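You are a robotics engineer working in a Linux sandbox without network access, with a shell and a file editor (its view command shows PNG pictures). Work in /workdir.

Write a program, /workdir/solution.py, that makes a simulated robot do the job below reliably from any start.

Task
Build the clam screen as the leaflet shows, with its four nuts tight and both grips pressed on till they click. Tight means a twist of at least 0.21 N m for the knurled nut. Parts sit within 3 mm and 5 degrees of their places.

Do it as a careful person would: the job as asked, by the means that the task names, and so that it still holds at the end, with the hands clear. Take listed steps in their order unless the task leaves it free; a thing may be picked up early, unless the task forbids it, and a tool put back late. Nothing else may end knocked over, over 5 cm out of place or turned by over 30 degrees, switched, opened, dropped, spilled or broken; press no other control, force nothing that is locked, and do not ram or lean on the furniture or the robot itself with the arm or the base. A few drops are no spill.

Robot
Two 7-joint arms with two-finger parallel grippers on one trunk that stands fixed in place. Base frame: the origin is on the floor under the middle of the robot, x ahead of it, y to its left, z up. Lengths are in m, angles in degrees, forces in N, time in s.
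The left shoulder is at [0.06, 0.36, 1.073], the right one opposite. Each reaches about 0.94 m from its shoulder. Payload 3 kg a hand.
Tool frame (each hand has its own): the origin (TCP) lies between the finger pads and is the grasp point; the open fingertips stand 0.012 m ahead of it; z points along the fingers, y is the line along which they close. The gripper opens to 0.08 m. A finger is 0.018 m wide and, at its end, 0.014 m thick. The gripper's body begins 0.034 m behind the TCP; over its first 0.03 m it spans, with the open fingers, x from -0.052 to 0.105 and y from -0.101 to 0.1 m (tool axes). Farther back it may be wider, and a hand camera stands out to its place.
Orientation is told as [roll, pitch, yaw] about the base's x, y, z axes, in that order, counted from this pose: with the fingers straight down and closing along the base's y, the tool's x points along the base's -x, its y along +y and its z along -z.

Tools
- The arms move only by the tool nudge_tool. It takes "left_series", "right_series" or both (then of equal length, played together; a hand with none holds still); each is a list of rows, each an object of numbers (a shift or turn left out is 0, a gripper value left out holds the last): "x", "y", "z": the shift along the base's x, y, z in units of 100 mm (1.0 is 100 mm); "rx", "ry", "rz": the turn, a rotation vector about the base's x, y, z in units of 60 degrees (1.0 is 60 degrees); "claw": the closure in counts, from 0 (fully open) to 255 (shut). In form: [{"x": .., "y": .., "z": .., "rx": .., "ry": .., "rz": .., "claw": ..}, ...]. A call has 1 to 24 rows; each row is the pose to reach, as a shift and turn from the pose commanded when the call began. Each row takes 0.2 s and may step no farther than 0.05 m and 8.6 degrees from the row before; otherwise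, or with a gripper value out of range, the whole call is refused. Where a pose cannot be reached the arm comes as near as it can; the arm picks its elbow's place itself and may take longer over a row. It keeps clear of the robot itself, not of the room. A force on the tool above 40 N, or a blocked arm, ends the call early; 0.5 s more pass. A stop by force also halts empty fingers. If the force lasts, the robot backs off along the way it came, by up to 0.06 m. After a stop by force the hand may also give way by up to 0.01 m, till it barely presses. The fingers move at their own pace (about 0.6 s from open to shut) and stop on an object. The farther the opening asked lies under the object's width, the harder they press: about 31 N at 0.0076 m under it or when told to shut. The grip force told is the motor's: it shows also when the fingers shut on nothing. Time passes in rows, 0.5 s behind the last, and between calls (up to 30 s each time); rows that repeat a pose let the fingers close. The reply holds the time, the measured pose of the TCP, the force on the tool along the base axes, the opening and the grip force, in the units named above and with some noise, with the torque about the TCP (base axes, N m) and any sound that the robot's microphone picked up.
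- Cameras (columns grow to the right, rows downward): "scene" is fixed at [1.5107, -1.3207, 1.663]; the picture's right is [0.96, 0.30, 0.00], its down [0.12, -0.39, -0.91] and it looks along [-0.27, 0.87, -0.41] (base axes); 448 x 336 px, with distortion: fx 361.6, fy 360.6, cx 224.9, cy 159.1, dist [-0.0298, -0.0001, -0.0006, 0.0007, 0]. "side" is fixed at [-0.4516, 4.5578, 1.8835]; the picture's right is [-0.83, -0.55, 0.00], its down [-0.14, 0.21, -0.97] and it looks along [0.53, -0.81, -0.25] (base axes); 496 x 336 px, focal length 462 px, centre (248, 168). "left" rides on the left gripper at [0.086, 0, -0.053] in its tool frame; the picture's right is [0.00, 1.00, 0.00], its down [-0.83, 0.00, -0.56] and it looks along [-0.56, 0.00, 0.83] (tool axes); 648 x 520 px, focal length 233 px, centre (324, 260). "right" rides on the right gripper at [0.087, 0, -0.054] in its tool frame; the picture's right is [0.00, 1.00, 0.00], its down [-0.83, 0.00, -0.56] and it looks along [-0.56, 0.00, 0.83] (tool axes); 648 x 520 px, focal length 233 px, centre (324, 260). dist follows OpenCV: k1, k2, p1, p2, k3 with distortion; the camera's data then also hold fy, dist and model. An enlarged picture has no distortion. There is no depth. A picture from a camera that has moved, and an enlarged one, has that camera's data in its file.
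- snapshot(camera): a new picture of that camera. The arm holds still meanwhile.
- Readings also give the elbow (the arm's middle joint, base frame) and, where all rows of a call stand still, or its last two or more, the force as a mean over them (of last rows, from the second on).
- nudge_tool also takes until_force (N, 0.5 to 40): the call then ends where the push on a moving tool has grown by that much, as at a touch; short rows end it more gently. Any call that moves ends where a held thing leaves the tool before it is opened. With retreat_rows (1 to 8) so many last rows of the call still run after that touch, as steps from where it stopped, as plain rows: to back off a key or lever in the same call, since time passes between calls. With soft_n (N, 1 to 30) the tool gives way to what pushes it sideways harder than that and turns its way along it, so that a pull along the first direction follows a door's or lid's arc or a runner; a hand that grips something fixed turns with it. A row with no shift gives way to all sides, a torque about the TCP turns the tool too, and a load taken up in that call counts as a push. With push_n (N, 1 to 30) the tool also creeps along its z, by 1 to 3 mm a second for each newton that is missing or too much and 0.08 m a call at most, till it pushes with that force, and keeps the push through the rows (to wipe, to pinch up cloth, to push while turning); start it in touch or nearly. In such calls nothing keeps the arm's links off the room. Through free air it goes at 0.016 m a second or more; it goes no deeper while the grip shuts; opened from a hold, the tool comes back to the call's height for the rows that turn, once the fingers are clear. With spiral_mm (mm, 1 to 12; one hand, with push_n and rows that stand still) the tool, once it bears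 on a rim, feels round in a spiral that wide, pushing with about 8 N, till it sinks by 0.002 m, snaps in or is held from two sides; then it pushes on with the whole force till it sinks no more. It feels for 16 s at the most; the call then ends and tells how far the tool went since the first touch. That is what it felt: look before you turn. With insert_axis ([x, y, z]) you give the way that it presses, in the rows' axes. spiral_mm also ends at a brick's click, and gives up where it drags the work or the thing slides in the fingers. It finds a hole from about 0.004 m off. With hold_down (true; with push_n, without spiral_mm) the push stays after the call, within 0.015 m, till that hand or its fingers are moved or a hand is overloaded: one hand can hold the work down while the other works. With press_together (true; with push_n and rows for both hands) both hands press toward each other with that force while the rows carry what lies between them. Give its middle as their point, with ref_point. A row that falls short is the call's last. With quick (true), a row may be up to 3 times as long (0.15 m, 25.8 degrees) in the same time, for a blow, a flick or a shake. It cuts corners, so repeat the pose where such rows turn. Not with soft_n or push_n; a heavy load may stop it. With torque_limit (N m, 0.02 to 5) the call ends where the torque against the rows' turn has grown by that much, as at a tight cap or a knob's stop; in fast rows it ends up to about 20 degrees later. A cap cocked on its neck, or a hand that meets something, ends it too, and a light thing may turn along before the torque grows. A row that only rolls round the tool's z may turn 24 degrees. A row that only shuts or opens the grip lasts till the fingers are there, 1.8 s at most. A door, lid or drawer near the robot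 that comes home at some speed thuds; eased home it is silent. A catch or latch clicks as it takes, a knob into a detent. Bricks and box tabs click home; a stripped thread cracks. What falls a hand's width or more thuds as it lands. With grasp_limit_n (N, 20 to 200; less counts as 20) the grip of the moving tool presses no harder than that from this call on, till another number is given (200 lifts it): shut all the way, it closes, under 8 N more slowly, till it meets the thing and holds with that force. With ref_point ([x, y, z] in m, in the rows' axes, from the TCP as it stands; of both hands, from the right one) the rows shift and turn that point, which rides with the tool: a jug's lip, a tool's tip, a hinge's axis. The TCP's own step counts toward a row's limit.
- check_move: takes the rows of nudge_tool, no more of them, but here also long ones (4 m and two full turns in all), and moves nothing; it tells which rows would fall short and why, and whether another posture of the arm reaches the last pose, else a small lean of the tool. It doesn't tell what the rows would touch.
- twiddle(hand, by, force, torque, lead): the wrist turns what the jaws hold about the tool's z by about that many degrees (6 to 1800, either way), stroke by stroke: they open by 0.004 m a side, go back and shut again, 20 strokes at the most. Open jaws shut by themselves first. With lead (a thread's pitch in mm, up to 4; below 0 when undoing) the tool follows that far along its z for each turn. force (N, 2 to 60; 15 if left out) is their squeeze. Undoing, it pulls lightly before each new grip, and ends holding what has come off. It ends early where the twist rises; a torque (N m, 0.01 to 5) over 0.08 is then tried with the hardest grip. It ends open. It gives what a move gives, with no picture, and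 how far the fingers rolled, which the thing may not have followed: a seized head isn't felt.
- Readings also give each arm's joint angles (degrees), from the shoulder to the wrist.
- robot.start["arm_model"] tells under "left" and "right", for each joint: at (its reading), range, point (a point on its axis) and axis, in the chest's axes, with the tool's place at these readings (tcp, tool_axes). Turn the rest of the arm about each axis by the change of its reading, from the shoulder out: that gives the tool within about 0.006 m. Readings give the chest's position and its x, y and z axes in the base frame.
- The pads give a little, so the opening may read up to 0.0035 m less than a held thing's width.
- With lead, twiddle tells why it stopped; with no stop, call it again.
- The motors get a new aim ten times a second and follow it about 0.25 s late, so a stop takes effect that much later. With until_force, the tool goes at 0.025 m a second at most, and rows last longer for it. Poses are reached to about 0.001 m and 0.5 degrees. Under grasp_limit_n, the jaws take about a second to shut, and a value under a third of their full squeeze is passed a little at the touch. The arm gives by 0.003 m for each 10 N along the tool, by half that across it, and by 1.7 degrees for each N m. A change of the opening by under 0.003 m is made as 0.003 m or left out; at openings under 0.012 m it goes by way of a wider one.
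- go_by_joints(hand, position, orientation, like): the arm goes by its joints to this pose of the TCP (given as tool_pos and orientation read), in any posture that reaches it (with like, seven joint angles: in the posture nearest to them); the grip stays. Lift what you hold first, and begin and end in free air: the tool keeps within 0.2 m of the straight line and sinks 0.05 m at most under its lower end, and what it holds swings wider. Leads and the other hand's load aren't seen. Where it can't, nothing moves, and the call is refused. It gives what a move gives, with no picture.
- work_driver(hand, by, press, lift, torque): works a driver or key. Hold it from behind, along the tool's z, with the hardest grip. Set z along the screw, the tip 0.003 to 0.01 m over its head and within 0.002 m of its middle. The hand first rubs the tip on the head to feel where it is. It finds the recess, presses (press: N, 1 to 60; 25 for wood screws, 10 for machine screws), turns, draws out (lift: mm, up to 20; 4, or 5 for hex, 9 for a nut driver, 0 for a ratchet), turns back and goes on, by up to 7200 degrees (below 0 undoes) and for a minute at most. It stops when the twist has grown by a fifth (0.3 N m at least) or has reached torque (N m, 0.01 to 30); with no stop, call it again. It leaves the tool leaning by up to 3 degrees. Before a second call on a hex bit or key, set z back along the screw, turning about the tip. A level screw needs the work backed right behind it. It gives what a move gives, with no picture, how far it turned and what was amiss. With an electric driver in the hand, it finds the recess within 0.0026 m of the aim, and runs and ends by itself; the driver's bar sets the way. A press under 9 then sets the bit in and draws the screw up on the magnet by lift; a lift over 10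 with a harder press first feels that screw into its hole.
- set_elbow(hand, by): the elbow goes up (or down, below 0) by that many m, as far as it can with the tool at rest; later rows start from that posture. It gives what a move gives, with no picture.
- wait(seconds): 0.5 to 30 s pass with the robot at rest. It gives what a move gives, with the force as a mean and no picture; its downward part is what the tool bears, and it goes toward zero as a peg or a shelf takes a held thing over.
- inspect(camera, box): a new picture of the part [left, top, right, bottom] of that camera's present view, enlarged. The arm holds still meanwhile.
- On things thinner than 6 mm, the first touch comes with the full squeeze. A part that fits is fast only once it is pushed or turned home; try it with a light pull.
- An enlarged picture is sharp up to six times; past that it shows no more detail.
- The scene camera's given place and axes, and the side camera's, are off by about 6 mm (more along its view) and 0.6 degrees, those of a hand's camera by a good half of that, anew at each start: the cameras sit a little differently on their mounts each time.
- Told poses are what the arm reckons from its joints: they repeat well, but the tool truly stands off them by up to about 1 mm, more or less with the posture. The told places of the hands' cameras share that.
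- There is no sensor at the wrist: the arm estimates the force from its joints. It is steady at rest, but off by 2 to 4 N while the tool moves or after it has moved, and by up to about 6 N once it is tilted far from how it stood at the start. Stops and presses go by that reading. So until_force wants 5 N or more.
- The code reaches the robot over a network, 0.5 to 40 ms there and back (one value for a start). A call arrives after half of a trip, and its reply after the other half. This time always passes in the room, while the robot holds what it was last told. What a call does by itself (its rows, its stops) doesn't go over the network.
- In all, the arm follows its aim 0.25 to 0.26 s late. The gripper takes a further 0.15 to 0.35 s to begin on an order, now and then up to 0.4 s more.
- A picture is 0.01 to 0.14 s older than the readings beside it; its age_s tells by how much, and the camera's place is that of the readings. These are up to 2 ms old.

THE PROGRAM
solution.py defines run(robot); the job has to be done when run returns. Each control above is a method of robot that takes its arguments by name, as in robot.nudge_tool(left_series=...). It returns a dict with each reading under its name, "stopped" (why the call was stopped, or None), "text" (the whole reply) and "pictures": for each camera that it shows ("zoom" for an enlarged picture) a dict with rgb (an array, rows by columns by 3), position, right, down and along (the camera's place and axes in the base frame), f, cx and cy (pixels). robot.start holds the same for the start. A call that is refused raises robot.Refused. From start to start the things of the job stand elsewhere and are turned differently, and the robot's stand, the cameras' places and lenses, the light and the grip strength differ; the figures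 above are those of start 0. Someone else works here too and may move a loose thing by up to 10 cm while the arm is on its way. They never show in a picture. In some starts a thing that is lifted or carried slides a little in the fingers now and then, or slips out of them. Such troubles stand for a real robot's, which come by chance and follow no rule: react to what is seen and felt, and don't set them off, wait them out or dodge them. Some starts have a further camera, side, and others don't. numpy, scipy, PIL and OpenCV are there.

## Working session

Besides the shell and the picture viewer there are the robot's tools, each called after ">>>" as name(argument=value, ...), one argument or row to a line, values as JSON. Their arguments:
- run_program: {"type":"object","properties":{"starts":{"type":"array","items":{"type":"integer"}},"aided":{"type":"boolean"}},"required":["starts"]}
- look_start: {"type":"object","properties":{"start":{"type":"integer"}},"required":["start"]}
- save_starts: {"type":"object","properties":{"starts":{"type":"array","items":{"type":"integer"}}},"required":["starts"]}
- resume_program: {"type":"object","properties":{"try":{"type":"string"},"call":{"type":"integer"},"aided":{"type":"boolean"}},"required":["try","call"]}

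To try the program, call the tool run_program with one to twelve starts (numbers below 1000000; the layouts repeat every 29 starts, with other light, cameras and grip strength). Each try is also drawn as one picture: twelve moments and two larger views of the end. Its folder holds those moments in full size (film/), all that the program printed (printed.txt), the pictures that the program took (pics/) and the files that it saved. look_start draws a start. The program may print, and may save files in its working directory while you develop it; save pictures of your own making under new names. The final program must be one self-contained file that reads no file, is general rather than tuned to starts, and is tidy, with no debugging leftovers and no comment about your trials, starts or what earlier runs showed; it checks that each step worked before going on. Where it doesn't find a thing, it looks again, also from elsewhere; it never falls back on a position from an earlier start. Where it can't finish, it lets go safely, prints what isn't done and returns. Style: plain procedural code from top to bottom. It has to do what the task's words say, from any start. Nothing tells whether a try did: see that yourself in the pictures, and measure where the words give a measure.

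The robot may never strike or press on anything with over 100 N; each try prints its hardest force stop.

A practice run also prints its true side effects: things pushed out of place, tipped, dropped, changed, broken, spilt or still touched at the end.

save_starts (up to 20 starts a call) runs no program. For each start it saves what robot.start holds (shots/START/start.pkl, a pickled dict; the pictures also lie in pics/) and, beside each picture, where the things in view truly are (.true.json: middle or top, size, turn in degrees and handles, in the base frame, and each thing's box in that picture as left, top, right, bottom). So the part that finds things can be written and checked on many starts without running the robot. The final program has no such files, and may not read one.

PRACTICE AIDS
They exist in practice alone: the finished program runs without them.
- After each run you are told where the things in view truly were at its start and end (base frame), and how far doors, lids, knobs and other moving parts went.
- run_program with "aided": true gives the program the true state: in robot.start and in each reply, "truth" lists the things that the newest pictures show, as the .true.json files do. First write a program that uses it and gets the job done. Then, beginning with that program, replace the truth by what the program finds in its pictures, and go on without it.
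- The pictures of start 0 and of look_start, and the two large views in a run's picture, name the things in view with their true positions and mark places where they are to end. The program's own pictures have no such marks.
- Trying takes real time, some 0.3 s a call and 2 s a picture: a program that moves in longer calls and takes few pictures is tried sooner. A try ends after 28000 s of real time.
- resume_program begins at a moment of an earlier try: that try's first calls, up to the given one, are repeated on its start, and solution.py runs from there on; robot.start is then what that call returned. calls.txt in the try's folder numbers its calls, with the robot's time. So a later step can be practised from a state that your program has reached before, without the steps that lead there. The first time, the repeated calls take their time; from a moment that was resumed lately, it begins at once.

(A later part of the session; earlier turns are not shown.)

```bash
cd /workdir && cat src/60_plan.py src/70_handle.py
```

```text
# ---------------------------------------------------------------- room for the hands

def lattice(*spans, step):
    return np.stack(np.meshgrid(*[np.linspace(a, b, 1 + math.ceil((b - a) / step)) for a, b in spans]), -1).reshape(-1, 3)


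def stamp(top, points):
    np.maximum.at(top, cell_of(points), points[:, 2])


def solid(part):
    points = lattice(*[(-size / 2, size / 2) for size in SIZE[part['kind']]], step=0.0016)
    if part['kind'] == 'nut':
        points = points[np.hypot(points[:, 0], points[:, 1]) < 0.0141]
    if part['kind'] == 'bar':
        points = points[np.hypot(points[:, 1], points[:, 2]) < 0.0061]
    if part['kind'] == 'frame':
        points = points[(np.abs(points[:, 0]) > 0.126) | (np.abs(points[:, 1]) > 0.073)]
        points = np.concatenate([points] + [lattice((u - r, u + r), (v - r, v + r), (z, z), step=0.0016)
                                            for u, v, r, z in STUDS + PEGS])
    return placed(part, points)


def heights(parts):
    top = S['ground'].copy()
    for part in parts:
        stamp(top, solid(part))
    return top


def around(part):
    """Heights of all but one loose part; to get at a lodged nut, the fingertips may touch what it rests on."""
    others = [other for other in S['loose'] if other is not part] + [S['frame']] + [on_frame(seat) for seat in built()]
    return heights(others) - 0.002 * (part['kind'] == 'lodged')


def finger_points(width):
    return np.array([(x, sign * (width / 2 + t * thickness), z) for x in (-0.009, -0.003, 0.003, 0.009) for sign in (1, -1)
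                     for z, thickness in ((0.012, 0.014), (0.002, 0.015), (-0.008, 0.018), (-0.02, 0.024), (-0.03, 0.028))
                     for t in (0, 0.25, 0.5, 0.75, 1)])


BODY = np.concatenate([
    lattice((-0.021, 0.021), (-0.101, 0.101), (-0.034, -0.034), step=0.008),
    lattice((-0.032, 0.032), (-0.103, 0.103), (-0.055, -0.055), step=0.008),
    lattice((0.08, 0.095), (-0.017, 0.017), (-0.048, -0.048), step=0.008),
    lattice((0.035, 0.105), (-0.017, 0.017), (-0.062, -0.062), step=0.008),
    lattice((0.113, 0.113), (-0.017, 0.017), (-0.09, -0.076), step=0.008),
    lattice((-0.052, -0.03), (-0.03, 0.03), (-0.09, -0.043), step=0.008),
    [(*towards(a)[:2] * radius, z) for a in range(0, 360, 10)
     for radius, z in ((0.048, -0.11), (0.06, -0.15), (0.09, -0.2), (0.08, -0.25))]])


def room(top, poses, width):
    """Height by which the hand clears everything in each pose, less the margins wanted."""
    points, axes = np.array([p for p, _ in poses]), np.array([r for _, r in poses])
    least = []
    for shape, spread, margin in ((finger_points(width), 3, 0.0012), (BODY, 7, 0.005)):
        hand = points[:, None] + shape @ axes.transpose(0, 2, 1)
        least.append((hand[..., 2] - ndimage.maximum_filter(top, spread)[cell_of(hand)]).min(1) - margin)
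    return np.minimum(*least)


def strain(hand, poses, top, width):
    """Cost of each pose: infinite where the hand doesn't fit or reach, small where it does with ease and hasn't failed."""
    cost = np.full(len(poses), np.inf)
    free = np.flatnonzero(room(top, poses, width) > 0)
    if len(free):
        slack = postures(hand, [poses[i] for i in free])[1]
        cost[free] = np.where(slack > 1, (np.maximum(25 - slack, 0) / 12) ** 2 + ramp(slack, 60, 0) / 4, np.inf)
    points, axes = np.array([p for p, _ in poses]), np.array([r for _, r in poses])
    for _, point, tried in [entry for entry in S['tried'] if entry[0] == hand]:
        cost += 2 * ramp(np.linalg.norm(points - point, axis=1), 0.016, 0.006) * ramp(angle_between(axes, tried), 40, 0)
    return cost


def reach_from(hand, points):
    return np.hypot(points[..., 0] - 0.06, points[..., 1] - 0.36 * SIDE[hand])


# ---------------------------------------------------------------- where the frame goes

def frame_points(places, local):
    """World points of the frame's local points, for each place (x, y, yaw)."""
    cos, sin = np.cos(np.radians(places[..., 2:])), np.sin(np.radians(places[..., 2:]))
    u, v = np.asarray(local).T[:2]
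    return np.stack([places[..., :1] + cos * u - sin * v, places[..., 1:2] + sin * u + cos * v], -1)


def stretch(places):
    """The longest reach that building on the frame asks of an arm there."""
    studs = frame_points(places, STUDS)
    strips = reach_from('left', frame_points(places, [(u, v) for v in (-0.085, 0.085) for u in (-0.06, 0.06)]))
    bars = reach_from('right', frame_points(places, [(-0.099, 0), (0.099, 0)])) - 0.03
    return np.max([np.minimum(reach_from('left', studs), reach_from('right', studs)).max(-1),
                   strips.reshape(-1, 2, 2).min(-1).max(-1), bars.max(-1)], 0)


def movable(part):
    return part['kind'] in ('grip', *TILT) and not part.get('stuck')


def plan_slide():
    """The best straight slide of the frame: its places along the way, or None if none helps."""
    start = place_of(S['frame'])
    fixed = heights([part for part in S['loose'] if not movable(part)]) > TABLE + 0.001
    gap = ndimage.distance_transform_edt(~fixed) * CELL
    outline = lattice((-0.15, 0.15), (-0.097, 0.097), (0, 0), step=0.008)
    outline = outline[(np.abs(outline[:, 0]) > 0.149) | (np.abs(outline[:, 1]) > 0.096)]
    places = np.stack(np.meshgrid(np.arange(0.58, 0.9, 0.005), np.arange(-0.25, 0.2, 0.01), start[2] + np.arange(-100, 101, 2.5)),
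                      -1).reshape(-1, 3)
    places = places[stretch(places) < min(stretch(start[None])[0] - 0.005, 0.83)]
    cells = cell_of(frame_points(places, outline))
    clear, inland = gap[cells].min(1), S['top'][cells].min(1)
    cost = (np.maximum(stretch(places), 0.745) + 0.02 * np.hypot(*(places - start)[:, :2].T)
            + 0.00005 * np.abs(places[:, 2] - start[2])
            + 0.3 * np.maximum(0.025 - clear, 0) + 0.3 * np.maximum(0.012 - inland, 0))
    for part in filter(movable, S['loose']):
        cost += 0.002 * (np.linalg.norm(frame_points(places, outline[::3]) - part['at'][:2], axis=-1).min(1) < 0.04)
    cost[(clear < 0.008) | (inland <= 0)] = np.inf
    tight = min(gap[cell_of(frame_points(start, outline))].min() - 0.002, 0.008)
    for i in np.argsort(cost)[:np.isfinite(cost).sum()]:
        way = np.linspace(start, places[i], 25)
        if gap[cell_of(frame_points(way, outline))].min() >= tight:
            return way
    return None


def hand_cloud(point, axes):
    arm = [(0, 0, -z) for z in (0.2, 0.25, 0.3)]
    return point + np.concatenate([BODY[::5], arm]) @ axes.T


def plan_drag(first, last):
    """Poses at which the two hands take a post each, and hold it at the end, to slide the frame between two places."""
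    frames = [make_frame(place) for place in (first, last)]
    tops = [heights(S['loose'] + [frame] + [on_frame(seat, frame) for seat in built()]) for frame in frames]
    options = {}
    for hand in SIDE:
        options[hand] = []
        for u, v, _, tip in STUDS + PEGS:
            ends = [placed(frame, (u, v, tip - (0.008 if built() or not v else 0.018))) for frame in frames]
            ahead = bearing(hand, ends[0])
            grips = [(tool(ahead + side * SIDE[hand], pitch), abs(pitch) / 100)
                     for side in range(0, 241, 30) for pitch in (-20, 0, 15, 30, 42)]
            cost = np.array([extra for _, extra in grips])
            for end, top in zip(ends, tops):
                near = np.linalg.norm(GRID[..., :2] - end[:2], axis=-1) < 0.009
                cost += strain(hand, [(end, axes) for axes, _ in grips], np.where(near, TABLE, top), 0.024)
            options[hand] += [(c, ends, axes) for c, (axes, _) in zip(cost, grips) if np.isfinite(c)]
    pairs = [(left[0] + right[0] + 10 * max(0.27 - np.linalg.norm(left[1][0] - right[1][0]), 0), left[1:], right[1:])
             for left in options['left'] for right in options['right']
             if np.linalg.norm(left[1][0] - right[1][0]) > 0.15 and all(left[1][i][1] > right[1][i][1] + 0.1 for i in (0, 1))]
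    for _, left, right in sorted(pairs, key=lambda pair: pair[0]):
        if all(cdist(hand_cloud(left[0][i], left[1]), hand_cloud(right[0][i], right[1])).min() > 0.07 for i in (0, 1)):
            return dict(left=left, right=right)
    return None


# ---------------------------------------------------------------- how to hold a part

def make_hold(kind, along, side, pitch, roll, tip, opening, cost):
    """A way to hold a part, as its place in the tool's frame.

    The fingertips stand `tip` above its middle and `along` towards the camera's side.
    A round part may be taken with the hand turned about it; `level` gives its axes with that turn taken out.
    """
    axes = tool(side, pitch, roll)
    rise = tip + 0.012 * math.cos(math.radians(pitch)) + 0.009 * abs(math.sin(math.radians(pitch)))
    tcp = along * towards(side) - rise * tool(side, 0, roll)[:, 2]
    square = {'nut': side, 'upturned': 180 * (pitch > 0)}.get(kind, side - wrap(side, 90))
    width = SIZE[kind][int(square % 180 != 90)]
    return dict(kind=kind, at=-axes.T @ tcp, axes=axes.T, level=tool(square, pitch).T, tcp=tcp, width=width,
                opening=width + opening, cost=cost + (0.014 - opening) * 100)


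def levelled(hold):
    return dict(hold, axes=hold['level'])


def nut_holds(kind):
    """Rows for moving a nut that lies on the table."""
    rows, tip = [], 0.0025 - rest_height(kind)
    for along in (-0.004, 0, 0.004):
        if kind == 'nut':
            rows += [(along, side, pitch, 0, tip, abs(pitch) / 60 + abs(along) * 250)
                     for side in range(0, 360, 10) for pitch in (-15, 0, 20, 35, 45)]
        elif kind == 'upturned':
            rows += [(along, side, pitch, 0, tip, 3 * (-30 < pitch < 48) + abs(along) * 250)
                     for side in range(0, 360, 10) for pitch in (-30, -15, 0, 20, 35, 48)]
        else:
            rows += [(along + 0.006 * towards(side)[0], side + askew, pitch, 0, tip,
                      3 * ((side, pitch) not in ((0, -30), (180, 48))) + abs(askew) / 8 + abs(along) * 500)
                     for side in range(0, 360, 90 if kind == 'on edge' else 180) for askew in range(-24, 25, 8)
                     for pitch in (-30, -15, 0, 20, 35, 48)]
    return rows


def disc_holds():
    """The ways to pinch the disc of a lodged nut, across its rim or its faces, with the fingertips `depth` past its middle."""
    grips = [(side, pitch, 0, depth, 0.028, cost) for side in range(0, 360, 15) for pitch in range(-180, 180, 15)
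             for depth, cost in ((0.007, 0), (0.003, 1.5), (-0.001, 4)) if depth > 0 or abs(wrap(pitch, 180)) < 50]
    grips += [(side, 0, roll, -0.007, 0.012, 4) for side in range(0, 360, 15) for roll in (-90, 90)]
    holds = []
    for side, pitch, roll, depth, width, cost in grips:
        axes, level = tool(side, pitch, roll), tool(0, np.clip(pitch, -20, 35))
        holds += [dict(kind='lodged', at=(along, 0, 0.012 - depth) - 0.003 * axes[2], axes=axes.T, level=level.T, width=width,
                       opening=width + opening, cost=cost + abs(along) * 250 + (0.014 - opening) * 100)
                  for along in (-0.004, 0, 0.004) for opening in (0.014, 0.007)]
    return holds


def holds_for(kind, building):
    """The ways to hold a part for building it in, or for only moving it."""
    if kind == 'lodged':
        return disc_holds()
    if kind == 'nut' and building:
        rows = [(0, side, 0, 0, -0.0065, 0) for side in range(0, 360, 15)]
    elif kind in TILT:
        rows = nut_holds(kind)
    elif kind == 'grip' and building:
        rows = [(0.011, 180, pitch, roll, -0.009, abs(pitch + 25) / 10 + abs(roll) / 10)
                for pitch in (-30, -25, -18) for roll in (-12, 0, 12)]
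    elif kind == 'grip':
        rows = [(along, side, pitch, roll, -0.008, abs(pitch) / 60 + abs(roll) / 20 + abs(along) * 60)
                for along in (-0.019, -0.01, 0, 0.01, 0.019) for side in (0, 180) for pitch in (-20, 0, 20, 35, 45)
                for roll in (-18, 0, 18)]
        rows += [(along, side, pitch, 0, -0.008, 1 + abs(pitch) / 60 + abs(along) * 250)
                 for along in (-0.008, -0.004, 0, 0.004, 0.008) for side in (90, 270) for pitch in (-20, 0, 20, 35, 45)]
    elif kind == 'tipped':
        rows = [(along, side, pitch, 0, tip, abs(pitch) / 25 + abs(along) * 20 + tip * 100) for side in (0, 180)
                for along in (-0.115, -0.0825, -0.05, -0.0165, 0.0165, 0.05, 0.0825, 0.115)
                for pitch in (-8, 0, 8) for tip in (0.004, 0.006)]
    elif kind == 'bar':
        rows = [(along, side, pitch, roll, tip, abs(pitch) / 20 + abs(roll) / 15 + cost + (tip + 0.006) * 200)
                for along, cost in ((-0.045, 6), (-0.015, 0.9), (0, 0.3), (0.008, 0), (0.02, 0.5), (0.045, 5))
                for side in (0, 180) for pitch in (-12, 0, 15)
                for roll in (-23, -18, -10, 0, 10, 18, 23) for tip in (-0.006, -0.004)]
    else:
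        tips = (-0.006, -0.004, 0.003) if kind == 'blue' else (-0.003, -0.001)
        rows = [(along, side, pitch, 0, tip, abs(pitch) / 25 + cost + (tip - tips[0]) * 1000) for side in (0, 180)
                for along, cost in ((0.144, 12), (0.135, 10), (0.12, 8), (0.1, 3), (0.0825, 0.8), (0.066, 0.3), (0.05, 0),
                                    (0.0165, 2), (-0.0165, 3), (-0.05, 4), (-0.0825, 9), (-0.115, 13))
                for pitch in (-22, -15, -8, 0, 10, 20, 30, 40) for tip in tips]
    return [make_hold(kind, *row[:5], opening, row[5]) for row in rows for opening in (0.014, 0.007)]


def tool_pose(part, hold):
    axes = part['axes'] @ hold['axes'].T
    return part['at'] - axes @ hold['at'], axes


def carried(hand):
    point, axes = pose(hand)
    return dict(S['hold'][hand], at=point + axes @ S['hold'][hand]['at'], axes=axes @ S['hold'][hand]['axes'])


def ways_to_take(hand, part, building):
    """The holds with which the hand gets at the part where it lies, each with its whole cost, best first."""
    top = around(part)
    holds = holds_for(part['kind'], building)
    if part['kind'] == 'lodged':
        leans = np.degrees(np.arccos(np.clip([-hold['axes'][2] @ part['axes'][2] for hold in holds], -1, 1)))
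        holds = [dict(hold, cost=hold['cost'] + lean / 15) for hold, lean in zip(holds, leans) if lean < 50]
    ways = []
    for opening in set(hold['opening'] for hold in holds):
        some = [hold for hold in holds if hold['opening'] == opening]
        poses = [tool_pose(part, hold) for hold in some]
        cost = strain(hand, poses, top, opening) + 3 * reach_from(hand, part['at'])
        ways += [dict(hold, cost=hold['cost'] + c) for hold, c in zip(some, cost) if np.isfinite(c)]
    return sorted(ways, key=lambda hold: hold['cost'])


def best_way(hand, holds, goals, top):
    """The cheapest (cost, hold, goal) that sets a part down at one of the goals."""
    pairs = [(hold, goal) for hold in holds for goal in goals]
    if not pairs:
        return np.inf, None, None
    poses = [tool_pose(dict(goal, at=goal['at'] + UP * 0.003), levelled(hold)) for hold, goal in pairs]
    cost = strain(hand, poses, top, holds[0]['width'] + 0.006) + [hold['cost'] + goal.get('cost', 0) for hold, goal in pairs]
< truncated lines 281-369 >
...in() for _, r in path(hand, *gates, 1) + ends)
    stations = [(at_height(p, max(p[2], level)), r) for p, r in (ends[0], *gates, ends[1])] + ends[1:]
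    stopped = play({hand: route(hand, stations, 0.03 if S['hold'][hand] else 0.045)}, width)['stopped']
    if stopped:
        raise Trouble(stopped)
    settle(hand)


def park(hand):
    """Takes the hand home, by the joints where its posture is in the way."""
    if np.linalg.norm(S['aim'][hand][0] - home(hand)[0]) < 0.01:
        return
    try:
        travel(hand, *home(hand))
    except Trouble:
        if pose(hand)[0][2] < 0.81 or not repose(hand, *home(hand)):
            raise
    if np.abs(postures(hand, [home(hand)])[0][0] - reading(hand, 'joint angles')).max() > 25:
        repose(hand, *home(hand))


def survey_views(shift=0.):
    views = []
    for hand in sorted(SIDE, key=lambda hand: -np.linalg.norm(S['aim'][hand][0] - home(hand)[0])):
        for y in (0., 0.34):
            travel(hand, (0.63 + shift, (y + shift) * SIDE[hand], 1.03 - shift / 2), tool(0, 28), 0.08)
            views.append(look(hand))
    return views


def calibrate(hand, marks):
    """Finds how the hand's camera sits on its mount from the holes of the nuts, seen from all round."""
    sign = SIDE[hand]
    plans = []
    for mark in sorted(marks, key=lambda mark: np.linalg.norm(marks - mark, axis=1).sum()):
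        poses = []
        for side, pitch, roll, pixel in ((20, 42, 0, (324, 280)), (20, 0, 0, (324, 110)), (60, 0, 25, (450, 260)),
                                         (100, 0, -25, (200, 260)), (130, 30, 0, (324, 130)), (180, -25, 0, (324, 280)),
                                         (180, 0, 0, (324, 110)), (240, 0, 0, (324, 280))):
            axes = tool(bearing(hand, mark) + side * sign, pitch, roll * sign)
            point = eye_pose(mark, axes, 0.1, pixel)[0]
            ray = eye_pose(mark, axes, 1.1, pixel)[0] - point
            poses.append((point + ray * max(0.06, (0.84 - point[2]) / ray[2]), axes))
        plans.append([p for p, slack in zip(poses, postures(hand, poses)[1]) if slack > 5 and p[0][0] < 0.82])
    sights = []
    for point, axes in max(plans, key=len):
        travel(hand, point, axes)
        view = look(hand)
        for i, mark in enumerate(marks):
            if in_sight(view, mark + lattice((-0.02, 0.02), (-0.02, 0.02), (0, 0), step=0.02)[None]).all():
                found = hole_at(view, mark, 0.014)
                if found is not None and np.linalg.norm(found - view['eye']) < 0.35:
                    sights.append((view, i, project(view, found), np.linalg.norm(found - view['eye']) / view['f']))

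    def misses(x):
        places = marks + np.c_[x[7:].reshape(-1, 2), np.zeros(len(marks))]
        seen = [(project(mounted(view, x), places[i]) - pixel) * scale / 0.0003 for view, i, pixel, scale in sights]
        return np.concatenate(seen + [x / np.r_[[0.005] * 3, [0.01] * 3, 0.002, [0.02] * (len(x) - 7)]])

    result = least_squares(misses, np.zeros(7 + 2 * len(marks)), loss='soft_l1', x_scale=1e-3)
    doubt = np.sqrt(np.diag(np.linalg.inv(result.jac.T @ result.jac)))  #D
    e = np.hypot(*result.fun[:2 * len(sights)].reshape(-1, 2).T) * 0.3  #D
    note('cal', hand, [len(p) for p in plans], len(sights), (result.x[:3] * 1000).round(1), np.degrees(result.x[3:6]).round(2), 'dz %.1f' % (result.x[6] * 1000), 'res %.2f %.2f' % (np.median(e), e.max()), 'sd', (doubt[:7] * 1000).round(1))  #D
    S['mount'][hand], S['sag'][hand] = result.x[:6], result.x[6]
    S['aim'][hand] = pose(hand)


# ---------------------------------------------------------------- taking and setting down

def viewing_axes(hand, point):
    """Tool axes for looking at a point with the wrist not straight and the arm not stretched."""
    return tool(bearing(hand, point) + 25 * SIDE[hand], np.interp(reach_from(hand, point), (0.55, 0.85), (8, 34)))


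def from_above(hand, mark):
    """A list with a picture of a point from above, or an empty one if the arm cannot take it."""
    spot = eye_pose(mark, viewing_axes(hand, mark), 0.2, (324, 230))
    if postures(hand, [spot])[1][0] < 10:
        return []
    travel(hand, *spot, 0.08)
    return [look(hand)]


def close_views(hand, part, point, axes):
    """Pictures from beside and from above a grasp, where the hand then stays.

    A fallen nut, and the near end of a strip, are first seen from higher up.
    """
    views = []
    if part['kind'] in ('blue', 'red', *FALLEN):
        ends = placed(part, np.outer((1, -1), (0.1 * (part['kind'] not in FALLEN), 0, 0)))
        views = from_above(hand, ends[reach_from(hand, ends).argmin()])
    above = point + UP * 0.085
    aside = unit(at_height(axes[:, 1], 0)) * 0.07
    behind = above - at_height(axes[:, 2], 0) * 0.06
    for spot in (min(behind + aside, behind - aside, key=lambda p: reach_from(hand, p)), above):
        travel(hand, spot, axes, 0.08)
        views.append(look(hand))
    return views


def refit(views, part):
    """The part as close views show it; one that is about at the table's height rests on it."""
    if part['kind'] in TILT:
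        part = fit_lie(without(views, built('nut')), part, 0.03 if part['kind'] in FALLEN else 0.012)
    if part['kind'] in FALLEN:
        return part
    if part['kind'] in ('blue', 'tipped'):
        found = fit_notched(views, part, 0.007)
    elif part['kind'] == 'grip':
        found = fit_grip(views, part, 0.006)
    else:
        found = fit(views, part, 0.007, (0.003, 0.1) if part['kind'] == 'nut' else (0.02, 5))
    rest = {'nut': 0.729, 'grip': 0.732, 'tipped': 0.731}.get(found['kind'], 0)
    if abs(found['at'][2] - rest) < 0.004:
        found = fit(views, dict(found, at=at_height(found['at'], rest)), 0.003, (0.00002, 0.1))
    if part['kind'] != 'nut' or views[-1]['tool'][1][2, 2] > -0.95:
        return resting(found)
    hole = hole_at(views[-1], found['at'] + UP * 0.009, 0.003)
    return dict(found, seen=found['seen'] * (found['miss'] < 0.8)) if hole is None else dict(found, at=hole - UP * 0.009)


def take(hand, part, hold):
    """Looks closely at a loose part, grips it and checks the grip; False if it lies otherwise than planned."""
    views = close_views(hand, part, *tool_pose(part, hold))
    found = refit(views, part)
    note('take', hand, brief(part), '->', brief(found), errors(found), 'hold', hold['at'], hold['opening'], hold['cost'])  #D
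    if found['seen'] < 0.45:
        S['tried'].append((hand, *tool_pose(part, hold)))
        raise Trouble('a %s is not where it was seen' % NAME[part['kind']])
    if found['kind'] == 'blue' and not notches_up(views, found):
        raise Trouble('a notched strip lies upside down')
    planned, planned_axes = tool_pose(part, hold)
    part.update(found)
    lodged = part['kind'] == hold['kind'] == 'lodged'
    fresh = ways_to_take(hand, part, False) if lodged else []
    if fresh:
        hold = fresh[0]
        planned, planned_axes = tool_pose(part, hold)
    point, axes = tool_pose(part, hold)
    change = max(np.linalg.norm(point - planned) / 0.012, angle_between(axes, planned_axes) / 9)
    fits = np.isfinite(strain(hand, [(point, axes)], around(part), hold['opening'])[0])
    if part['kind'] != hold['kind'] or change > (2.5 if fits else 1):
        return False
    S['tried'].append((hand, point, axes))
    move(hand, point + 0.03 * (-axes[:, 2] if lodged else UP), axes, hold['opening'], step=0.015)
    if advance(hand, point, step=0.005, until_force=9) and pose(hand)[0][2] > point[2] + 0.003:
        raise Trouble('the fingers do not get round the %s' % NAME[part['kind']])
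    S['loose'] = [other for other in S['loose'] if other is not part]
    S['hold'][hand] = levelled(hold)
    S['origin'][hand] = carried(hand)
    set_jaws(hand, 0)
    show(hand, 'gripped')  #D
    check_hold(hand)
    return True


def check_hold(hand):
    hold = S['hold'][hand]
    width, leeway = (0.021, 0.012) if hold['kind'] == 'lodged' else (hold['width'], 0.004)
    if abs(reading(hand, 'gripper_width') + 0.001 - width) > leeway:
        raise Trouble('the fingers do not hold the %s' % NAME[hold['kind']])


def lift(hand):
    move(hand, S['aim'][hand][0] + UP * 0.02, step=0.005)
    check_hold(hand)


def let_go(hand, play_room):
    set_jaws(hand, min(reading(hand, 'gripper_width') + 0.001 + play_room, 0.08))
    S['hold'][hand] = None
    move(hand, S['aim'][hand][0] + UP * 0.04, step=0.02)


def carry(hand, goal):
    """Carries what the hand holds to a free place and lowers it there."""
    point, axes = tool_pose(goal, S['hold'][hand])
    travel(hand, point + UP * 0.035, axes)
    if reading(hand, 'gripper_width') < 0.002:
        raise Trouble('the %s has left the fingers' % NAME[goal['kind']])
    advance(hand, point + UP * 0.0005, step=0.004, until_force=7)
    show(hand, 'set')  #D


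def set_down(hand, goal):
    carry(hand, goal)
    S['loose'].append(goal.get('after', goal))
    let_go(hand, 0.012)


def stand_up(strip):
    """Lays a tipped strip across the frame, rolled so far that it sinks onto its base as the fingers open."""
    goals = []
    for sign in [np.sign(seat['at'][1]) for seat in S['seats'] if seat['kind'] == 'blue' and not seat['filled']]:
        flat = S['frame']['axes'] @ spin(90 - 90 * sign)
        edge, axes = placed(S['frame'], (0, 0.062 * sign, 0.01)), flat @ turn([math.radians(42), 0, 0])
        goals.append(dict(kind='tipped', at=edge + axes @ (0, 0.008, 0.011), axes=axes,
                          after=dict(kind='blue', at=edge + flat @ (0, -0.011, 0.008), axes=flat)))
    top = around(strip)
    cost, hold, goal, hand = min([(*best_way(hand, ways_to_take(hand, strip, False), goals, top), hand) for hand in SIDE],
                                 key=lambda plan: plan[0])
    if not np.isfinite(cost):
        raise Trouble('a notched strip cannot be stood up')
    note('standup', cost, hand, brief(goal), hold['at'])  #D
    if take(hand, strip, hold):
        lift(hand)
        S['tried'].append((hand, *tool_pose(goal, hold)))
        carry(hand, goal)
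        look(hand)  #D
        for width in (0.025, 0.04, 0.06):
            set_jaws(hand, width)
        S['hold'][hand] = None
        look(hand)  #D
        move(hand, S['aim'][hand][0] - S['aim'][hand][1][:, 2] * 0.05, step=0.01)
        S['loose'].append(goal['after'])


def shift_part(part, users, keep_out):
    """Moves a small part to a free spot, handy for the first of the arms `users` that it can; False if there is no way."""
    top = around(part)
    ways = {hand: ways_to_take(hand, part, False)[:30:3] for hand in SIDE if reach_from(hand, part['at']) < 0.89}
    for user in users:
        plans = [(*best_way(hand, ways[hand], shift_goals(part, hand, user, top, keep_out), top), hand) for hand in ways]
        cost, hold, goal, hand = min(plans, key=lambda plan: plan[0], default=(np.inf,) * 4)
        if np.isfinite(cost):
            note('shift', user, cost, brief(goal), goal['after']['kind'])  #D
            if take(hand, part, hold):
                lift(hand)
                set_down(hand, goal)
            return True
    return False


def drag_frame(first, last, grips):
    """Takes a post of the frame in each hand and slides it from one place to the other."""
    for hand in SIDE:
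        park(hand)
    starts = {hand: (ends[0], axes) for hand, (ends, axes) in grips.items()}
    together({hand: (point + UP * 0.1, axes) for hand, (point, axes) in starts.items()}, 0.04, 0.08)
    frame = fit([look(hand) for hand in SIDE], S['frame'], 0.006, rims=frame_rims())
    note('drag', brief(S['frame']), brief(frame), last)  #D
    if frame['seen'] < 0.35 or apart(frame, S['frame']) > 0.006:
        raise Trouble('the frame is not where it was seen')
    posts = {hand: (point - S['frame']['at']) @ S['frame']['axes'] for hand, (point, _) in starts.items()}
    first = np.r_[frame['at'][:2], first[2] + wrap(heading(frame['axes'][:, 0]) - first[2])]

    def poses_at(place, rise):
        frame = make_frame(place, rise)
        return {hand: (placed(frame, posts[hand]), starts[hand][1]) for hand in SIDE}

    together(poses_at(first, 0.04), 0.015, 0.026)
    together(poses_at(first, 0), 0.005, until_force=10)
    play({hand: [S['aim'][hand]] * 4 for hand in SIDE}, 0)
    for hand in SIDE: show(hand, 'post')  #D
    if not all(0.002 < reading(hand, 'gripper_width') < 0.011 for hand in SIDE):
        raise Trouble('the fingers missed a post of the frame')
    count = 3 + int((np.hypot(*(last - first)[:2]) + 0.003 * abs(last[2] - first[2])) / 0.009)
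    way = [poses_at(first, 0.004)] * 2 + [poses_at(place, 0.004) for place in np.linspace(first, last, count)]
    way += [poses_at(last, 0.002), poses_at(last, 0)]
    stopped = play({hand: [poses[hand] for poses in way] for hand in SIDE})['stopped']
    for hand in SIDE: show(hand, 'dragged')  #D
    if stopped:
        raise Trouble(stopped)
    play({hand: [S['aim'][hand]] * 4 for hand in SIDE}, 0.026)
    together(poses_at(last, 0.1), 0.03)
    S['frame'] = make_frame(last)
    S['frame'] = fit([look(hand) for hand in SIDE], S['frame'], 0.008, rims=frame_rims())
    note('dragged', brief(S['frame']))  #D
    together({hand: home(hand) for hand in SIDE}, 0.045)


def together(goals, step, width=None, **options):
    series = {hand: path(hand, S['aim'][hand], goal, step) for hand, goal in goals.items()}
    count = max(map(len, series.values())) + 1
    series = {hand: poses + poses[-1:] * (count - len(poses)) for hand, poses in series.items()}
    stopped = play(series, width, **options)['stopped']
    if stopped:
        raise Trouble(stopped)


def bring_frame():
    """Slides the frame to where the arms can work on it, clearing its way first; tells whether anything was moved."""
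    for count in range(12):
        start = place_of(S['frame'])
        way = plan_slide() if stretch(start[None])[0] > 0.775 else None
        if way is None:
            return count > 0
        swept = np.any([footprint(make_frame(place), 0.012) for place in way], 0)
        in_way = [part for part in filter(movable, S['loose']) if (footprint(part, 0) & swept).any()]
        if in_way:
            in_way.sort(key=lambda part: -part['at'][1])
            part = next((part for part in in_way if any(ways_to_take(hand, part, False) for hand in SIDE)), in_way[0])
            middle = np.median([other['at'][1] for other in loose(part['kind'])])
            users = ['left', 'right'] if part['at'][1] > middle else ['right', 'left']
            part['stuck'] = not shift_part(part, users, ndimage.binary_dilation(swept, iterations=3))
            continue
        for last in way[:3:-4]:
            grips = abs(last[2] - start[2]) < 50 and plan_drag(start, last)
            if grips:
                drag_frame(start, last, grips)
                break
        else:
            raise Trouble('the hands cannot get at the frame')
    return True
```

```bash
cd /workdir && cat src/80_build.py src/90_run.py
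```

```text
# ---------------------------------------------------------------- building

def make_seats():
    """The places of all parts in the order of the leaflet, in the frame's own axes."""
    seats = [make_part('blue', 0, v, 0.018, 0) for v in (-0.085, 0.085)]
    seats += [make_part('bar', 0.033 * i, 0, 0.022, 90) for i in range(-3, 4)]
    seats += [make_part('red', 0, v, 0.0305, 0) for v in (-0.085, 0.085)]
    seats += [make_part('nut', u, v, 0.044, 0) for u, v, _, _ in STUDS]
    seats += [dict(kind='grip', at=np.array([u, v, 0.040]), axes=turn([0, math.pi / 2, 0])) for u, v, _, _ in PEGS]
    return [dict(seat, filled=False, fast=seat['kind'] == 'bar') for seat in seats]


def seat_goal(seat, yaw, rise=0.):
    """The seat in the room, with its part turned and raised."""
    goal = on_frame(seat)
    return dict(goal, at=goal['at'] + UP * rise, axes=spin(yaw) @ goal['axes'], yaw=yaw)


def urgency(part):
    """1 for a loose part that lies on the frame, -1 for one that lies under another part, else 0."""
    ground = footprint(part, -0.002)
    if any((ground & footprint(other, -0.002)).any() for other in S['loose'] if other['at'][2] > part['at'][2]):
        return -1
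    return int((ground & footprint(S['frame'], 0)).any())


def plan_part(seat):
    """The most urgent and easiest (cost, hold, goal, hand, part) for filling a seat."""
    kind = seat['kind']
    goals = [seat_goal(seat, yaw, 0.008 * (kind == 'grip')) for yaw in range(0, 360, 20 if kind in ('nut', 'grip') else 180)]
    plans = [(np.inf, None, None, None, None)]
    for part in loose(kind):
        top = around(part)
        for hand in SIDE:
            if reach_from(hand, part['at']) < 0.95:
                cost, hold, goal = best_way(hand, ways_to_take(hand, part, True)[:24 if kind == 'nut' else 200], goals, top)
                way = np.linalg.norm(part['at'] - goals[0]['at']) * (kind in ('nut', 'grip'))
                plans.append((cost + 4 * way - 20 * urgency(part), hold, goal, hand, part))
    return min(plans, key=lambda plan: plan[0])


def sight_held(hand, view):
    """Notes where a held strip or nut really sits in the fingers, and masks the held part in the view."""
    check_hold(hand)
    hold, (point, axes) = S['hold'][hand], view['tool']
    if hold['kind'] in ('blue', 'red'):
        part = fit([view], carried(hand), 0.008, (0.01, 6), strip_rims(hold['kind']), 0.003)
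        note('held', brief(part), 'shift', ((part['at'] - carried(hand)['at']) @ axes * 1000).round(2), Rotation.from_matrix(axes.T @ part['axes'] @ carried(hand)['axes'].T @ axes).as_rotvec(degrees=True).round(2))  #D
        if part['seen'] > 0.45 and np.linalg.norm((point - part['at']) @ part['axes'] - hold['tcp']) < 0.0055:
            S['hold'][hand] = dict(hold, at=(part['at'] - point) @ axes, axes=axes.T @ part['axes'])
    elif hold['kind'] == 'nut':
        depths = np.arange(0, 0.03, 0.0005)
        probes = point + np.array([[(0.0125, y, z) for z in depths] for y in (-0.0055, 0.0055)]) @ axes.T
        middle = depths[(sample(view, layer(view, ('brass',)), probes).max(0) > 0.5).argmin()] - 0.0035
        note('nut depth %.1f' % (middle * 1000))  #D
        if middle > hold['at'][2] + 0.0025:
            S['hold'][hand] = dict(hold, at=at_height(hold['at'], middle))
    note('carried', hold['kind'], errors(carried(hand)), 'w', reading(hand, 'gripper_width'), reading(hand, 'grasp_force'))  #D
    view['hidden'] = [corners(carried(hand))]


def sight_frame(views):
    before = make_frame(place_of(S['frame']))
    frame = fit(views, before, 0.005, (0.00002, 0.01), frame_rims(), 0.0015)
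    note('frame', brief(frame), errors(frame))  #D
    if frame['seen'] < 0.35 or apart(frame, before) > 0.008:
        raise Trouble('the frame is not where it was seen')
    S['frame'] = frame


def hover(hand, goal):
    """Goes to the pose over the frame that goal() gives, measuring the frame and any held part on the way."""
    point, axes = goal()
    kind = S['hold'][hand] and S['hold'][hand]['kind']
    back = at_height(axes[:, 0] * 0.04 * (kind in ('blue', 'red')) - axes[:, 2] * 0.05, 0.02)
    sides = sorted([unit(at_height(axes[:, 1], 0)) * sign * 0.045 for sign in (1, -1)],
                   key=lambda side: np.linalg.norm(point + side - S['frame']['at']))
    offsets = [back + side for side in sides] + [UP * 0.02 + side for side in sides] + [UP * 0.02]
    if kind in ('nut', 'grip'):
        coming = at_height(S['aim'][hand][0] - point, 0)
        offsets.insert(0, UP * 0.02 + coming * 0.045 / max(np.linalg.norm(coming), 0.045))
    within = postures(hand, [(point + offset, axes) for offset in offsets])[1] > 4
    views = []
    for offset in (offsets[within.argmax() if within.any() else -1], 0):
        point, axes = goal()
        travel(hand, point + offset, axes)
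        views.append(dict(look(hand), hidden=[]))
        if kind:
            sight_held(hand, views[-1])
        views[-1]['hidden'] += [corners(on_frame(seat)) for seat in built('bar', 'nut', 'grip')]
    sight_frame(views)
    move(hand, *goal())


def circle_down(hand, point, axes, radius):
    """Sinks in small circles, a strip swinging its far end too, so that the held part finds its post or notch."""
    hold = S['hold'][hand]
    strip = hold['kind'] in ('blue', 'red')
    pivot = axes @ max(placed(hold, [(0.135, 0, 0), (-0.135, 0, 0)]), key=lambda hole: hole[0]) * strip
    poses = []
    for i in range(1, 49 if strip else 25):
        swing = spin(0.55 * math.sin(i * math.pi / 6) * strip)
        poses.append((point + pivot - swing @ pivot + towards(45 * i) * radius - UP * 0.00029 * i, swing @ axes))
    return play({hand: poses}, until_force=13)['stopped']


def put_in(hand, seat, yaw):
    """Lowers the held part into its seat, a nut as far as its thread and a grip part of the way, and lets go."""
    def pose_over(rise):
        return tool_pose(seat_goal(seat, yaw, rise), S['hold'][hand])

    # Heights over the seat: where the part meets its stud, notch or peg, how far it is lowered, and how far it must get.
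    entry, end, enough = {'blue': (0.039, -0.001, 0.003), 'red': (0.023, -0.001, 0.003), 'bar': (0.010, 0, 0.0045),
                          'nut': (0.014, 0.004, 0.0095), 'grip': (0.023, 0.008, 0.013)}[seat['kind']]
    clear = 0.795 - corners(on_frame(seat))[:, 2].min()
    S['tried'].append((hand, *pose_over(0)))
    for radius in (0.0008, 0.0013, 0.0018):
        hover(hand, lambda: pose_over(clear))
        if not advance(hand, *pose_over(entry + 0.001), step=0.005, until_force=12):
            show(hand, 'entry')  #D
            circle_down(hand, *pose_over(entry + 0.001), radius)
            note('felt %.1f' % ((pose(hand)[0][2] - pose_over(0)[0][2]) * 1000), reading(hand, 'contact_force'), bool(S['reading']['stopped']))  #D
            advance(hand, *pose_over(end), step=0.003, until_force=8)
        note('down %.1f' % ((pose(hand)[0][2] - pose_over(0)[0][2]) * 1000), reading(hand, 'contact_force'), bool(S['reading']['stopped']))  #D
        check_hold(hand)
        if pose(hand)[0][2] - pose_over(0)[0][2] < enough:
            break
        move(hand, at_height(pose(hand)[0], pose_over(clear + 0.02)[0][2]), step=0.005)
    else:
        raise Trouble('a %s does not go into its seat' % NAME[seat['kind']])
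    seat['filled'] = True
    S['tried'] = []
    if seat['kind'] == 'nut':
        set_jaws(hand, 0.042)
        S['hold'][hand] = None
        screw_down(hand, seat)
    elif seat['kind'] == 'grip':
        let_go(hand, 0.02)
    else:
        let_go(hand, 0.007)
        seat['filled'] = is_seated([look(hand)], seat)
        if not seat['filled']:
            raise Trouble('a %s is not seen in its seat' % NAME[seat['kind']])


def draw_rack(hand):
    """Where bars lie beyond reach, draws their rack a little nearer by the bar just gripped; tells whether it did."""
    start = carried(hand)['at']
    others = [reach_from(hand, bar['at']) for bar in loose('bar') if np.linalg.norm(bar['at'] - start) < 0.3]
    if len(others) < 2 or max(others) < 0.852 or S['drawn']:
        return False
    S['drawn'] = True
    shift = towards(bearing(hand, start)) * -min(max(others) - 0.83, 0.042)
    move(hand, S['aim'][hand][0] + shift, step=0.003, until_force=20)
    show(hand, 'drawn')  #D
    S['origin'][hand] = carried(hand)
    move(hand, S['aim'][hand][0] + towards(bearing(hand, start)) * 0.001)
    return True


def fill(seat):
    """Brings a part to its seat or, where none can be brought as things lie, makes that possible."""
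    _, hold, goal, hand, part = plan_part(seat)
    kind = seat['kind']
    if hand:
        note('plan', _, hand, brief(part), brief(goal), np.degrees(split(hand, *tool_pose(part, hold))[0]).round())  #D
        if take(hand, part, hold):
            drawn = kind == 'bar' and draw_rack(hand)
            lift(hand)
            put_in(hand, seat, goal['yaw'])
            if drawn:
                take_stock(survey_views())
    elif not loose(kind):
        raise Trouble('a %s is not in sight' % NAME[kind])
    elif not bring_frame():
        users = sorted(SIDE, key=lambda hand: reach_from(hand, on_frame(seat)['at']))
        parts = sorted(loose(kind), key=lambda part: reach_from(users[0], part['at'])) if kind in ('nut', 'grip') else []
        if not any(shift_part(part, users, footprint(S['frame'], 0.03)) for part in parts):
            raise Trouble('the hands cannot get at a %s' % NAME[kind])


def draw_nut(hand, nut):
    """Sets the shut fingertips on a lodged nut and draws it away from the frame's long side; False if they cannot get at it."""
    crown = max(placed(nut, nut_shape(0).reshape(-1, 3)), key=lambda point: point[2])
    way = S['frame']['axes'][:, 1] * np.sign((S['frame']['at'] - nut['at']) @ S['frame']['axes'][:, 1])
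    poses = [(crown + way * ahead + UP * 0.012, tool(heading(way) + side))
             for ahead in (-0.005, 0, 0.005) for side in range(0, 360, 90)]
    costs = strain(hand, poses, around(nut) + 0.004, 0)
    note('draw', costs.round(1))  #D
    if not np.isfinite(costs.min()):
        return False
    point, axes = poses[costs.argmin()]
    travel(hand, point + UP * 0.03, axes, 0)
    advance(hand, point - UP * 0.003, step=0.003, until_force=5)
    touch = S['aim'][hand][0]
    play({hand: [(touch + way * 0.003 * max(i, 0), axes) for i in range(-4, 12)]}, push_n=6)
    show(hand, 'drawn')  #D
    move(hand, S['aim'][hand][0] + UP * 0.04, step=0.02)
    return True


def right_nut(nut):
    """Takes a fallen nut one step nearer to standing upright or, seeing no way to, looks closer and draws it clear."""
    hands = sorted(SIDE, key=lambda hand: reach_from(hand, nut['at']))
    if shift_part(nut, hands, footprint(S['frame'], 0.03)):
        return
    for _ in range(3):
        nut.update(refit(close_views(hands[0], nut, nut['at'], viewing_axes(hands[0], nut['at'])), nut))
        note('closer', brief(nut), errors(nut))  #D
        if nut['kind'] != 'lodged' or any(ways_to_take(hand, nut, False) for hand in hands) or not draw_nut(hands[0], nut):
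            break


# ---------------------------------------------------------------- making fast

def reach_for(seat, rise, width):
    """Brings the handier hand, pointing down, over a nut or grip on the frame; returns the hand."""
    point = on_frame(seat)['at'] + UP * rise
    top = heights(S['loose'] + [S['frame']] + [on_frame(other) for other in built() if other is not seat])
    options = []
    for hand in SIDE:
        poses = [(point, tool(bearing(hand, point) + side * SIDE[hand])) for side in range(45, 240, 15)]
        costs = strain(hand, poses, top, width) + reach_from(hand, point)
        options += [(cost, hand, axes) for cost, (_, axes) in zip(costs, poses)]
    cost, hand, axes = min(options, key=lambda option: option[0])
    if not np.isfinite(cost):
        raise Trouble('the hands cannot get at a %s on the frame' % NAME[seat['kind']])
    travel(hand, point + UP * 0.07, axes, width)
    S['tried'].append((hand, point, axes))
    hover(hand, lambda: (on_frame(seat)['at'] + UP * (rise + 0.05), axes))
    return hand


def screw_down(hand, seat):
    """Runs down and tightens the nut between the open fingers, keeping their tips well above the clamp strip."""
    level = on_frame(seat)['at'][2]
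    for _ in range(7):
        move(hand, at_height(S['aim'][hand][0], level + 0.011), step=0.005)
        snug = act('twiddle', hand=hand, by=1800, lead=1.0, torque=TIGHT)['stopped']
        S['aim'][hand] = pose(hand)
        show(hand, 'twiddle')  #D
        if reading(hand, 'gripper_width') < 0.03:
            raise Trouble('a nut is not between the fingers')
        unwind(hand)
        if snug and tighten(hand, at_height(S['aim'][hand][0], level + 0.008)):
            seat['fast'] = True
            move(hand, S['aim'][hand][0] + UP * 0.04, step=0.02)
            return
    raise Trouble('a nut does not get tight')


def tighten(hand, point):
    """Turns a snug nut on with the hardest grip till the pads slip; tells whether the twist is then a tight nut's."""
    start = tool(bearing(hand, point) + 135 * SIDE[hand] + 30)
    felt = []
    for limit in [{}] * 4 + [dict(torque_limit=TIGHT)] * 3:
        move(hand, point, start, 0.042)
        if abs(set_jaws(hand, 0) - SIZE['nut'][0]) > 0.004:
            raise Trouble('a nut is not between the fingers')
        force = reading(hand, 'grasp_force')  #D
        felt.append(bool(play({hand: [(point, spin(-8 * i) @ start) for i in range(1, 7)]}, **limit)['stopped']))
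        set_jaws(hand, 0.042)
    look(hand); note('twists', force, felt, [t['yaw'] for t in _T['truth'] if t['name'] == 'knurled nut' and np.linalg.norm(t['centre'] - point) < 0.02])  #D
    return sum(felt[4:]) >= 2


def press_home(seat):
    """Presses the grip that stands on its peg with the fingertips till it clicks."""
    hand = reach_for(seat, 0.045, 0)
    head = on_frame(seat)['at'] + UP * 0.044
    move(hand, head + UP * 0.028, step=0.01, until_force=12)
    touched = advance(hand, head - UP * 0.006, step=0.003, until_force=6)
    note('touch %.1f' % ((pose(hand)[0][2] - head[2]) * 1000), touched, S['sounds'][-60:])  #D
    seat['filled'] = bool(touched)
    for push in (24, 30, 30) if touched else ():
        play({hand: [S['aim'][hand]] * 12}, push_n=push)
        note('pressed %.1f' % ((pose(hand)[0][2] - head[2]) * 1000), reading(hand, 'contact_force'))  #D
        seat['fast'] = S['sounds'].count('snap') > sum(other['fast'] for other in built('grip'))
        if seat['fast']:
            break
    move(hand, head + UP * 0.04, step=0.02)
    settle(hand)
    if not seat['fast']:
        raise Trouble('a grip does not click home')


def check_strip(seat):
    """Makes sure that a strip is down on both its studs; if one end rides on a stud's tip, it counts as loose again."""
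    goal = on_frame(seat)
    hand = min(SIDE, key=lambda hand: np.linalg.norm(S['aim'][hand][0] - goal['at']))
    views = [view for mark in placed(goal, [(0.06, 0, 0), (-0.06, 0, 0)]) for view in from_above(hand, mark)]
    found = fit(views, goal, 0.005, (0.01, 5)) if views else goal
    note('flat', len(views), brief(found), ((corners(found) - corners(goal))[::4, 2] * 1000).round(1))  #D
    seat['filled'] = seat['fast'] = (corners(found) - corners(goal))[:, 2].max() < 0.011
    if not seat['filled']:
        S['loose'].append(found)


def fasten(seat):
    if seat['kind'] == 'grip':
        press_home(seat)
    elif seat['kind'] == 'nut':
        hand = reach_for(seat, 0.011, 0.042)
        move(hand, on_frame(seat)['at'] + UP * 0.011, step=0.005, until_force=9)
        screw_down(hand, seat)
    else:
        check_strip(seat)


# ---------------------------------------------------------------- the job

def get_ready(shift):
    """Raises the hands, learns the table and calibrates the hands' cameras."""
    together({hand: home(hand) for hand in SIDE}, 0.045, 0.08)
    views = survey_views(shift)
    for view in views[::2]:
        learn_table(view)
    S['top'] = table_top(views)
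    marks = [at_height(nut['at'], 0.738) for nut in find_nuts(views, S['top'] > 0) if nut['seen'] > 0.3]
    if not marks:
        raise Trouble('no nut is in sight')
    for hand in reversed(SIDE):
        calibrate(hand, np.array(marks))
    views = [mounted(view) for view in views]
    S['top'] = table_top(views)
    take_stock(views)


def put_back(hand):
    """Sets what the hand holds down where it came from or, if it cannot get there, gently on what lies below."""
    try:
        carry(hand, S['origin'][hand])
    except Trouble:
        if reading(hand, 'gripper_width') > 0.002:
            if not S['top'][cell_of(carried(hand)['at'])]:
                raise
            with contextlib.suppress(Trouble):
                advance(hand, at_height(pose(hand)[0], TABLE), step=0.004, until_force=7)
    let_go(hand, 0.012)


def free_hands():
    """Puts back what a hand still holds, and takes the hands out of the work."""
    for hand in SIDE:
        S['aim'][hand] = pose(hand)
    act('wait', seconds=1)
    for hand in SIDE:
        if S['hold'][hand] and reading(hand, 'gripper_width') > 0.002:
            put_back(hand)
        S['hold'][hand] = None
        if pose(hand)[0][2] < 0.82:
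            with contextlib.suppress(Trouble):
                let_go(hand, 0.007)
        unwind(hand)
    for hand in SIDE:
        park(hand)


def work_on(seat):
    """Does the next thing that brings a seat nearer to holding its part fast."""
    if seat['filled']:
        fasten(seat)
        return
    if not built():
        bring_frame()
    if loose('tipped') and 1 not in map(urgency, loose('blue')):
        stand_up(loose('tipped')[0])
    elif loose(*FALLEN):
        right_nut(loose(*FALLEN)[0])
    else:
        fill(seat)


def build():
    """Takes the leaflet's steps in their order."""
    for seat in S['seats']:
        steps = 0
        while not (seat['filled'] and seat['fast']):
            steps += 1
            if steps > 11:
                raise Trouble('the work does not advance')
            work_on(seat)
        if steps and len(built(seat['kind'])) == NEEDED[seat['kind']]: checkpoint(seat['kind'])  #D


def run(robot):
    S.update(robot=robot, reading=robot.start, sounds='', usual={}, seats=make_seats(), loose=[], tried=[], origin={},
             ground=np.full(GRID.shape[:2], TABLE), mount={hand: np.zeros(6) for hand in SIDE},
             sag=dict.fromkeys(SIDE, 0.), hold=dict.fromkeys(SIDE), drawn=False)
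    S['aim'] = {hand: pose(hand) for hand in SIDE}
    work()  #D
def work():  #D
    robot = S['robot']  #D
    setbacks = []
    while next_seat() and setbacks.count(len(built())) < 6:
        shift = (0, -0.03, -0.055, 0.03)[len(setbacks) % 4]
        try:
            if 'frame' in S:
                free_hands()
                take_stock(survey_views(shift))
            else:
                get_ready(shift)
            checkpoint('stock%d' % len(setbacks))  #D
            build()
        except (Trouble, robot.Refused, ValueError, cv2.error) as trouble:
            note('TROUBLE', trouble, where())  #D
            print('Looking again:', str(trouble).split(';')[0])
            setbacks.append(len(built()))
    for _ in range(3):
        try:
            free_hands()
            break
        except (Trouble, robot.Refused) as trouble:
            print('The hands are not clear yet:', trouble)
    left = [NAME[seat['kind']] for seat in S['seats'] if not (seat['filled'] and seat['fast'])]
    print('Not in place or not fast: %s.' % ', '.join(left) if left else 'The screen is built.')
```

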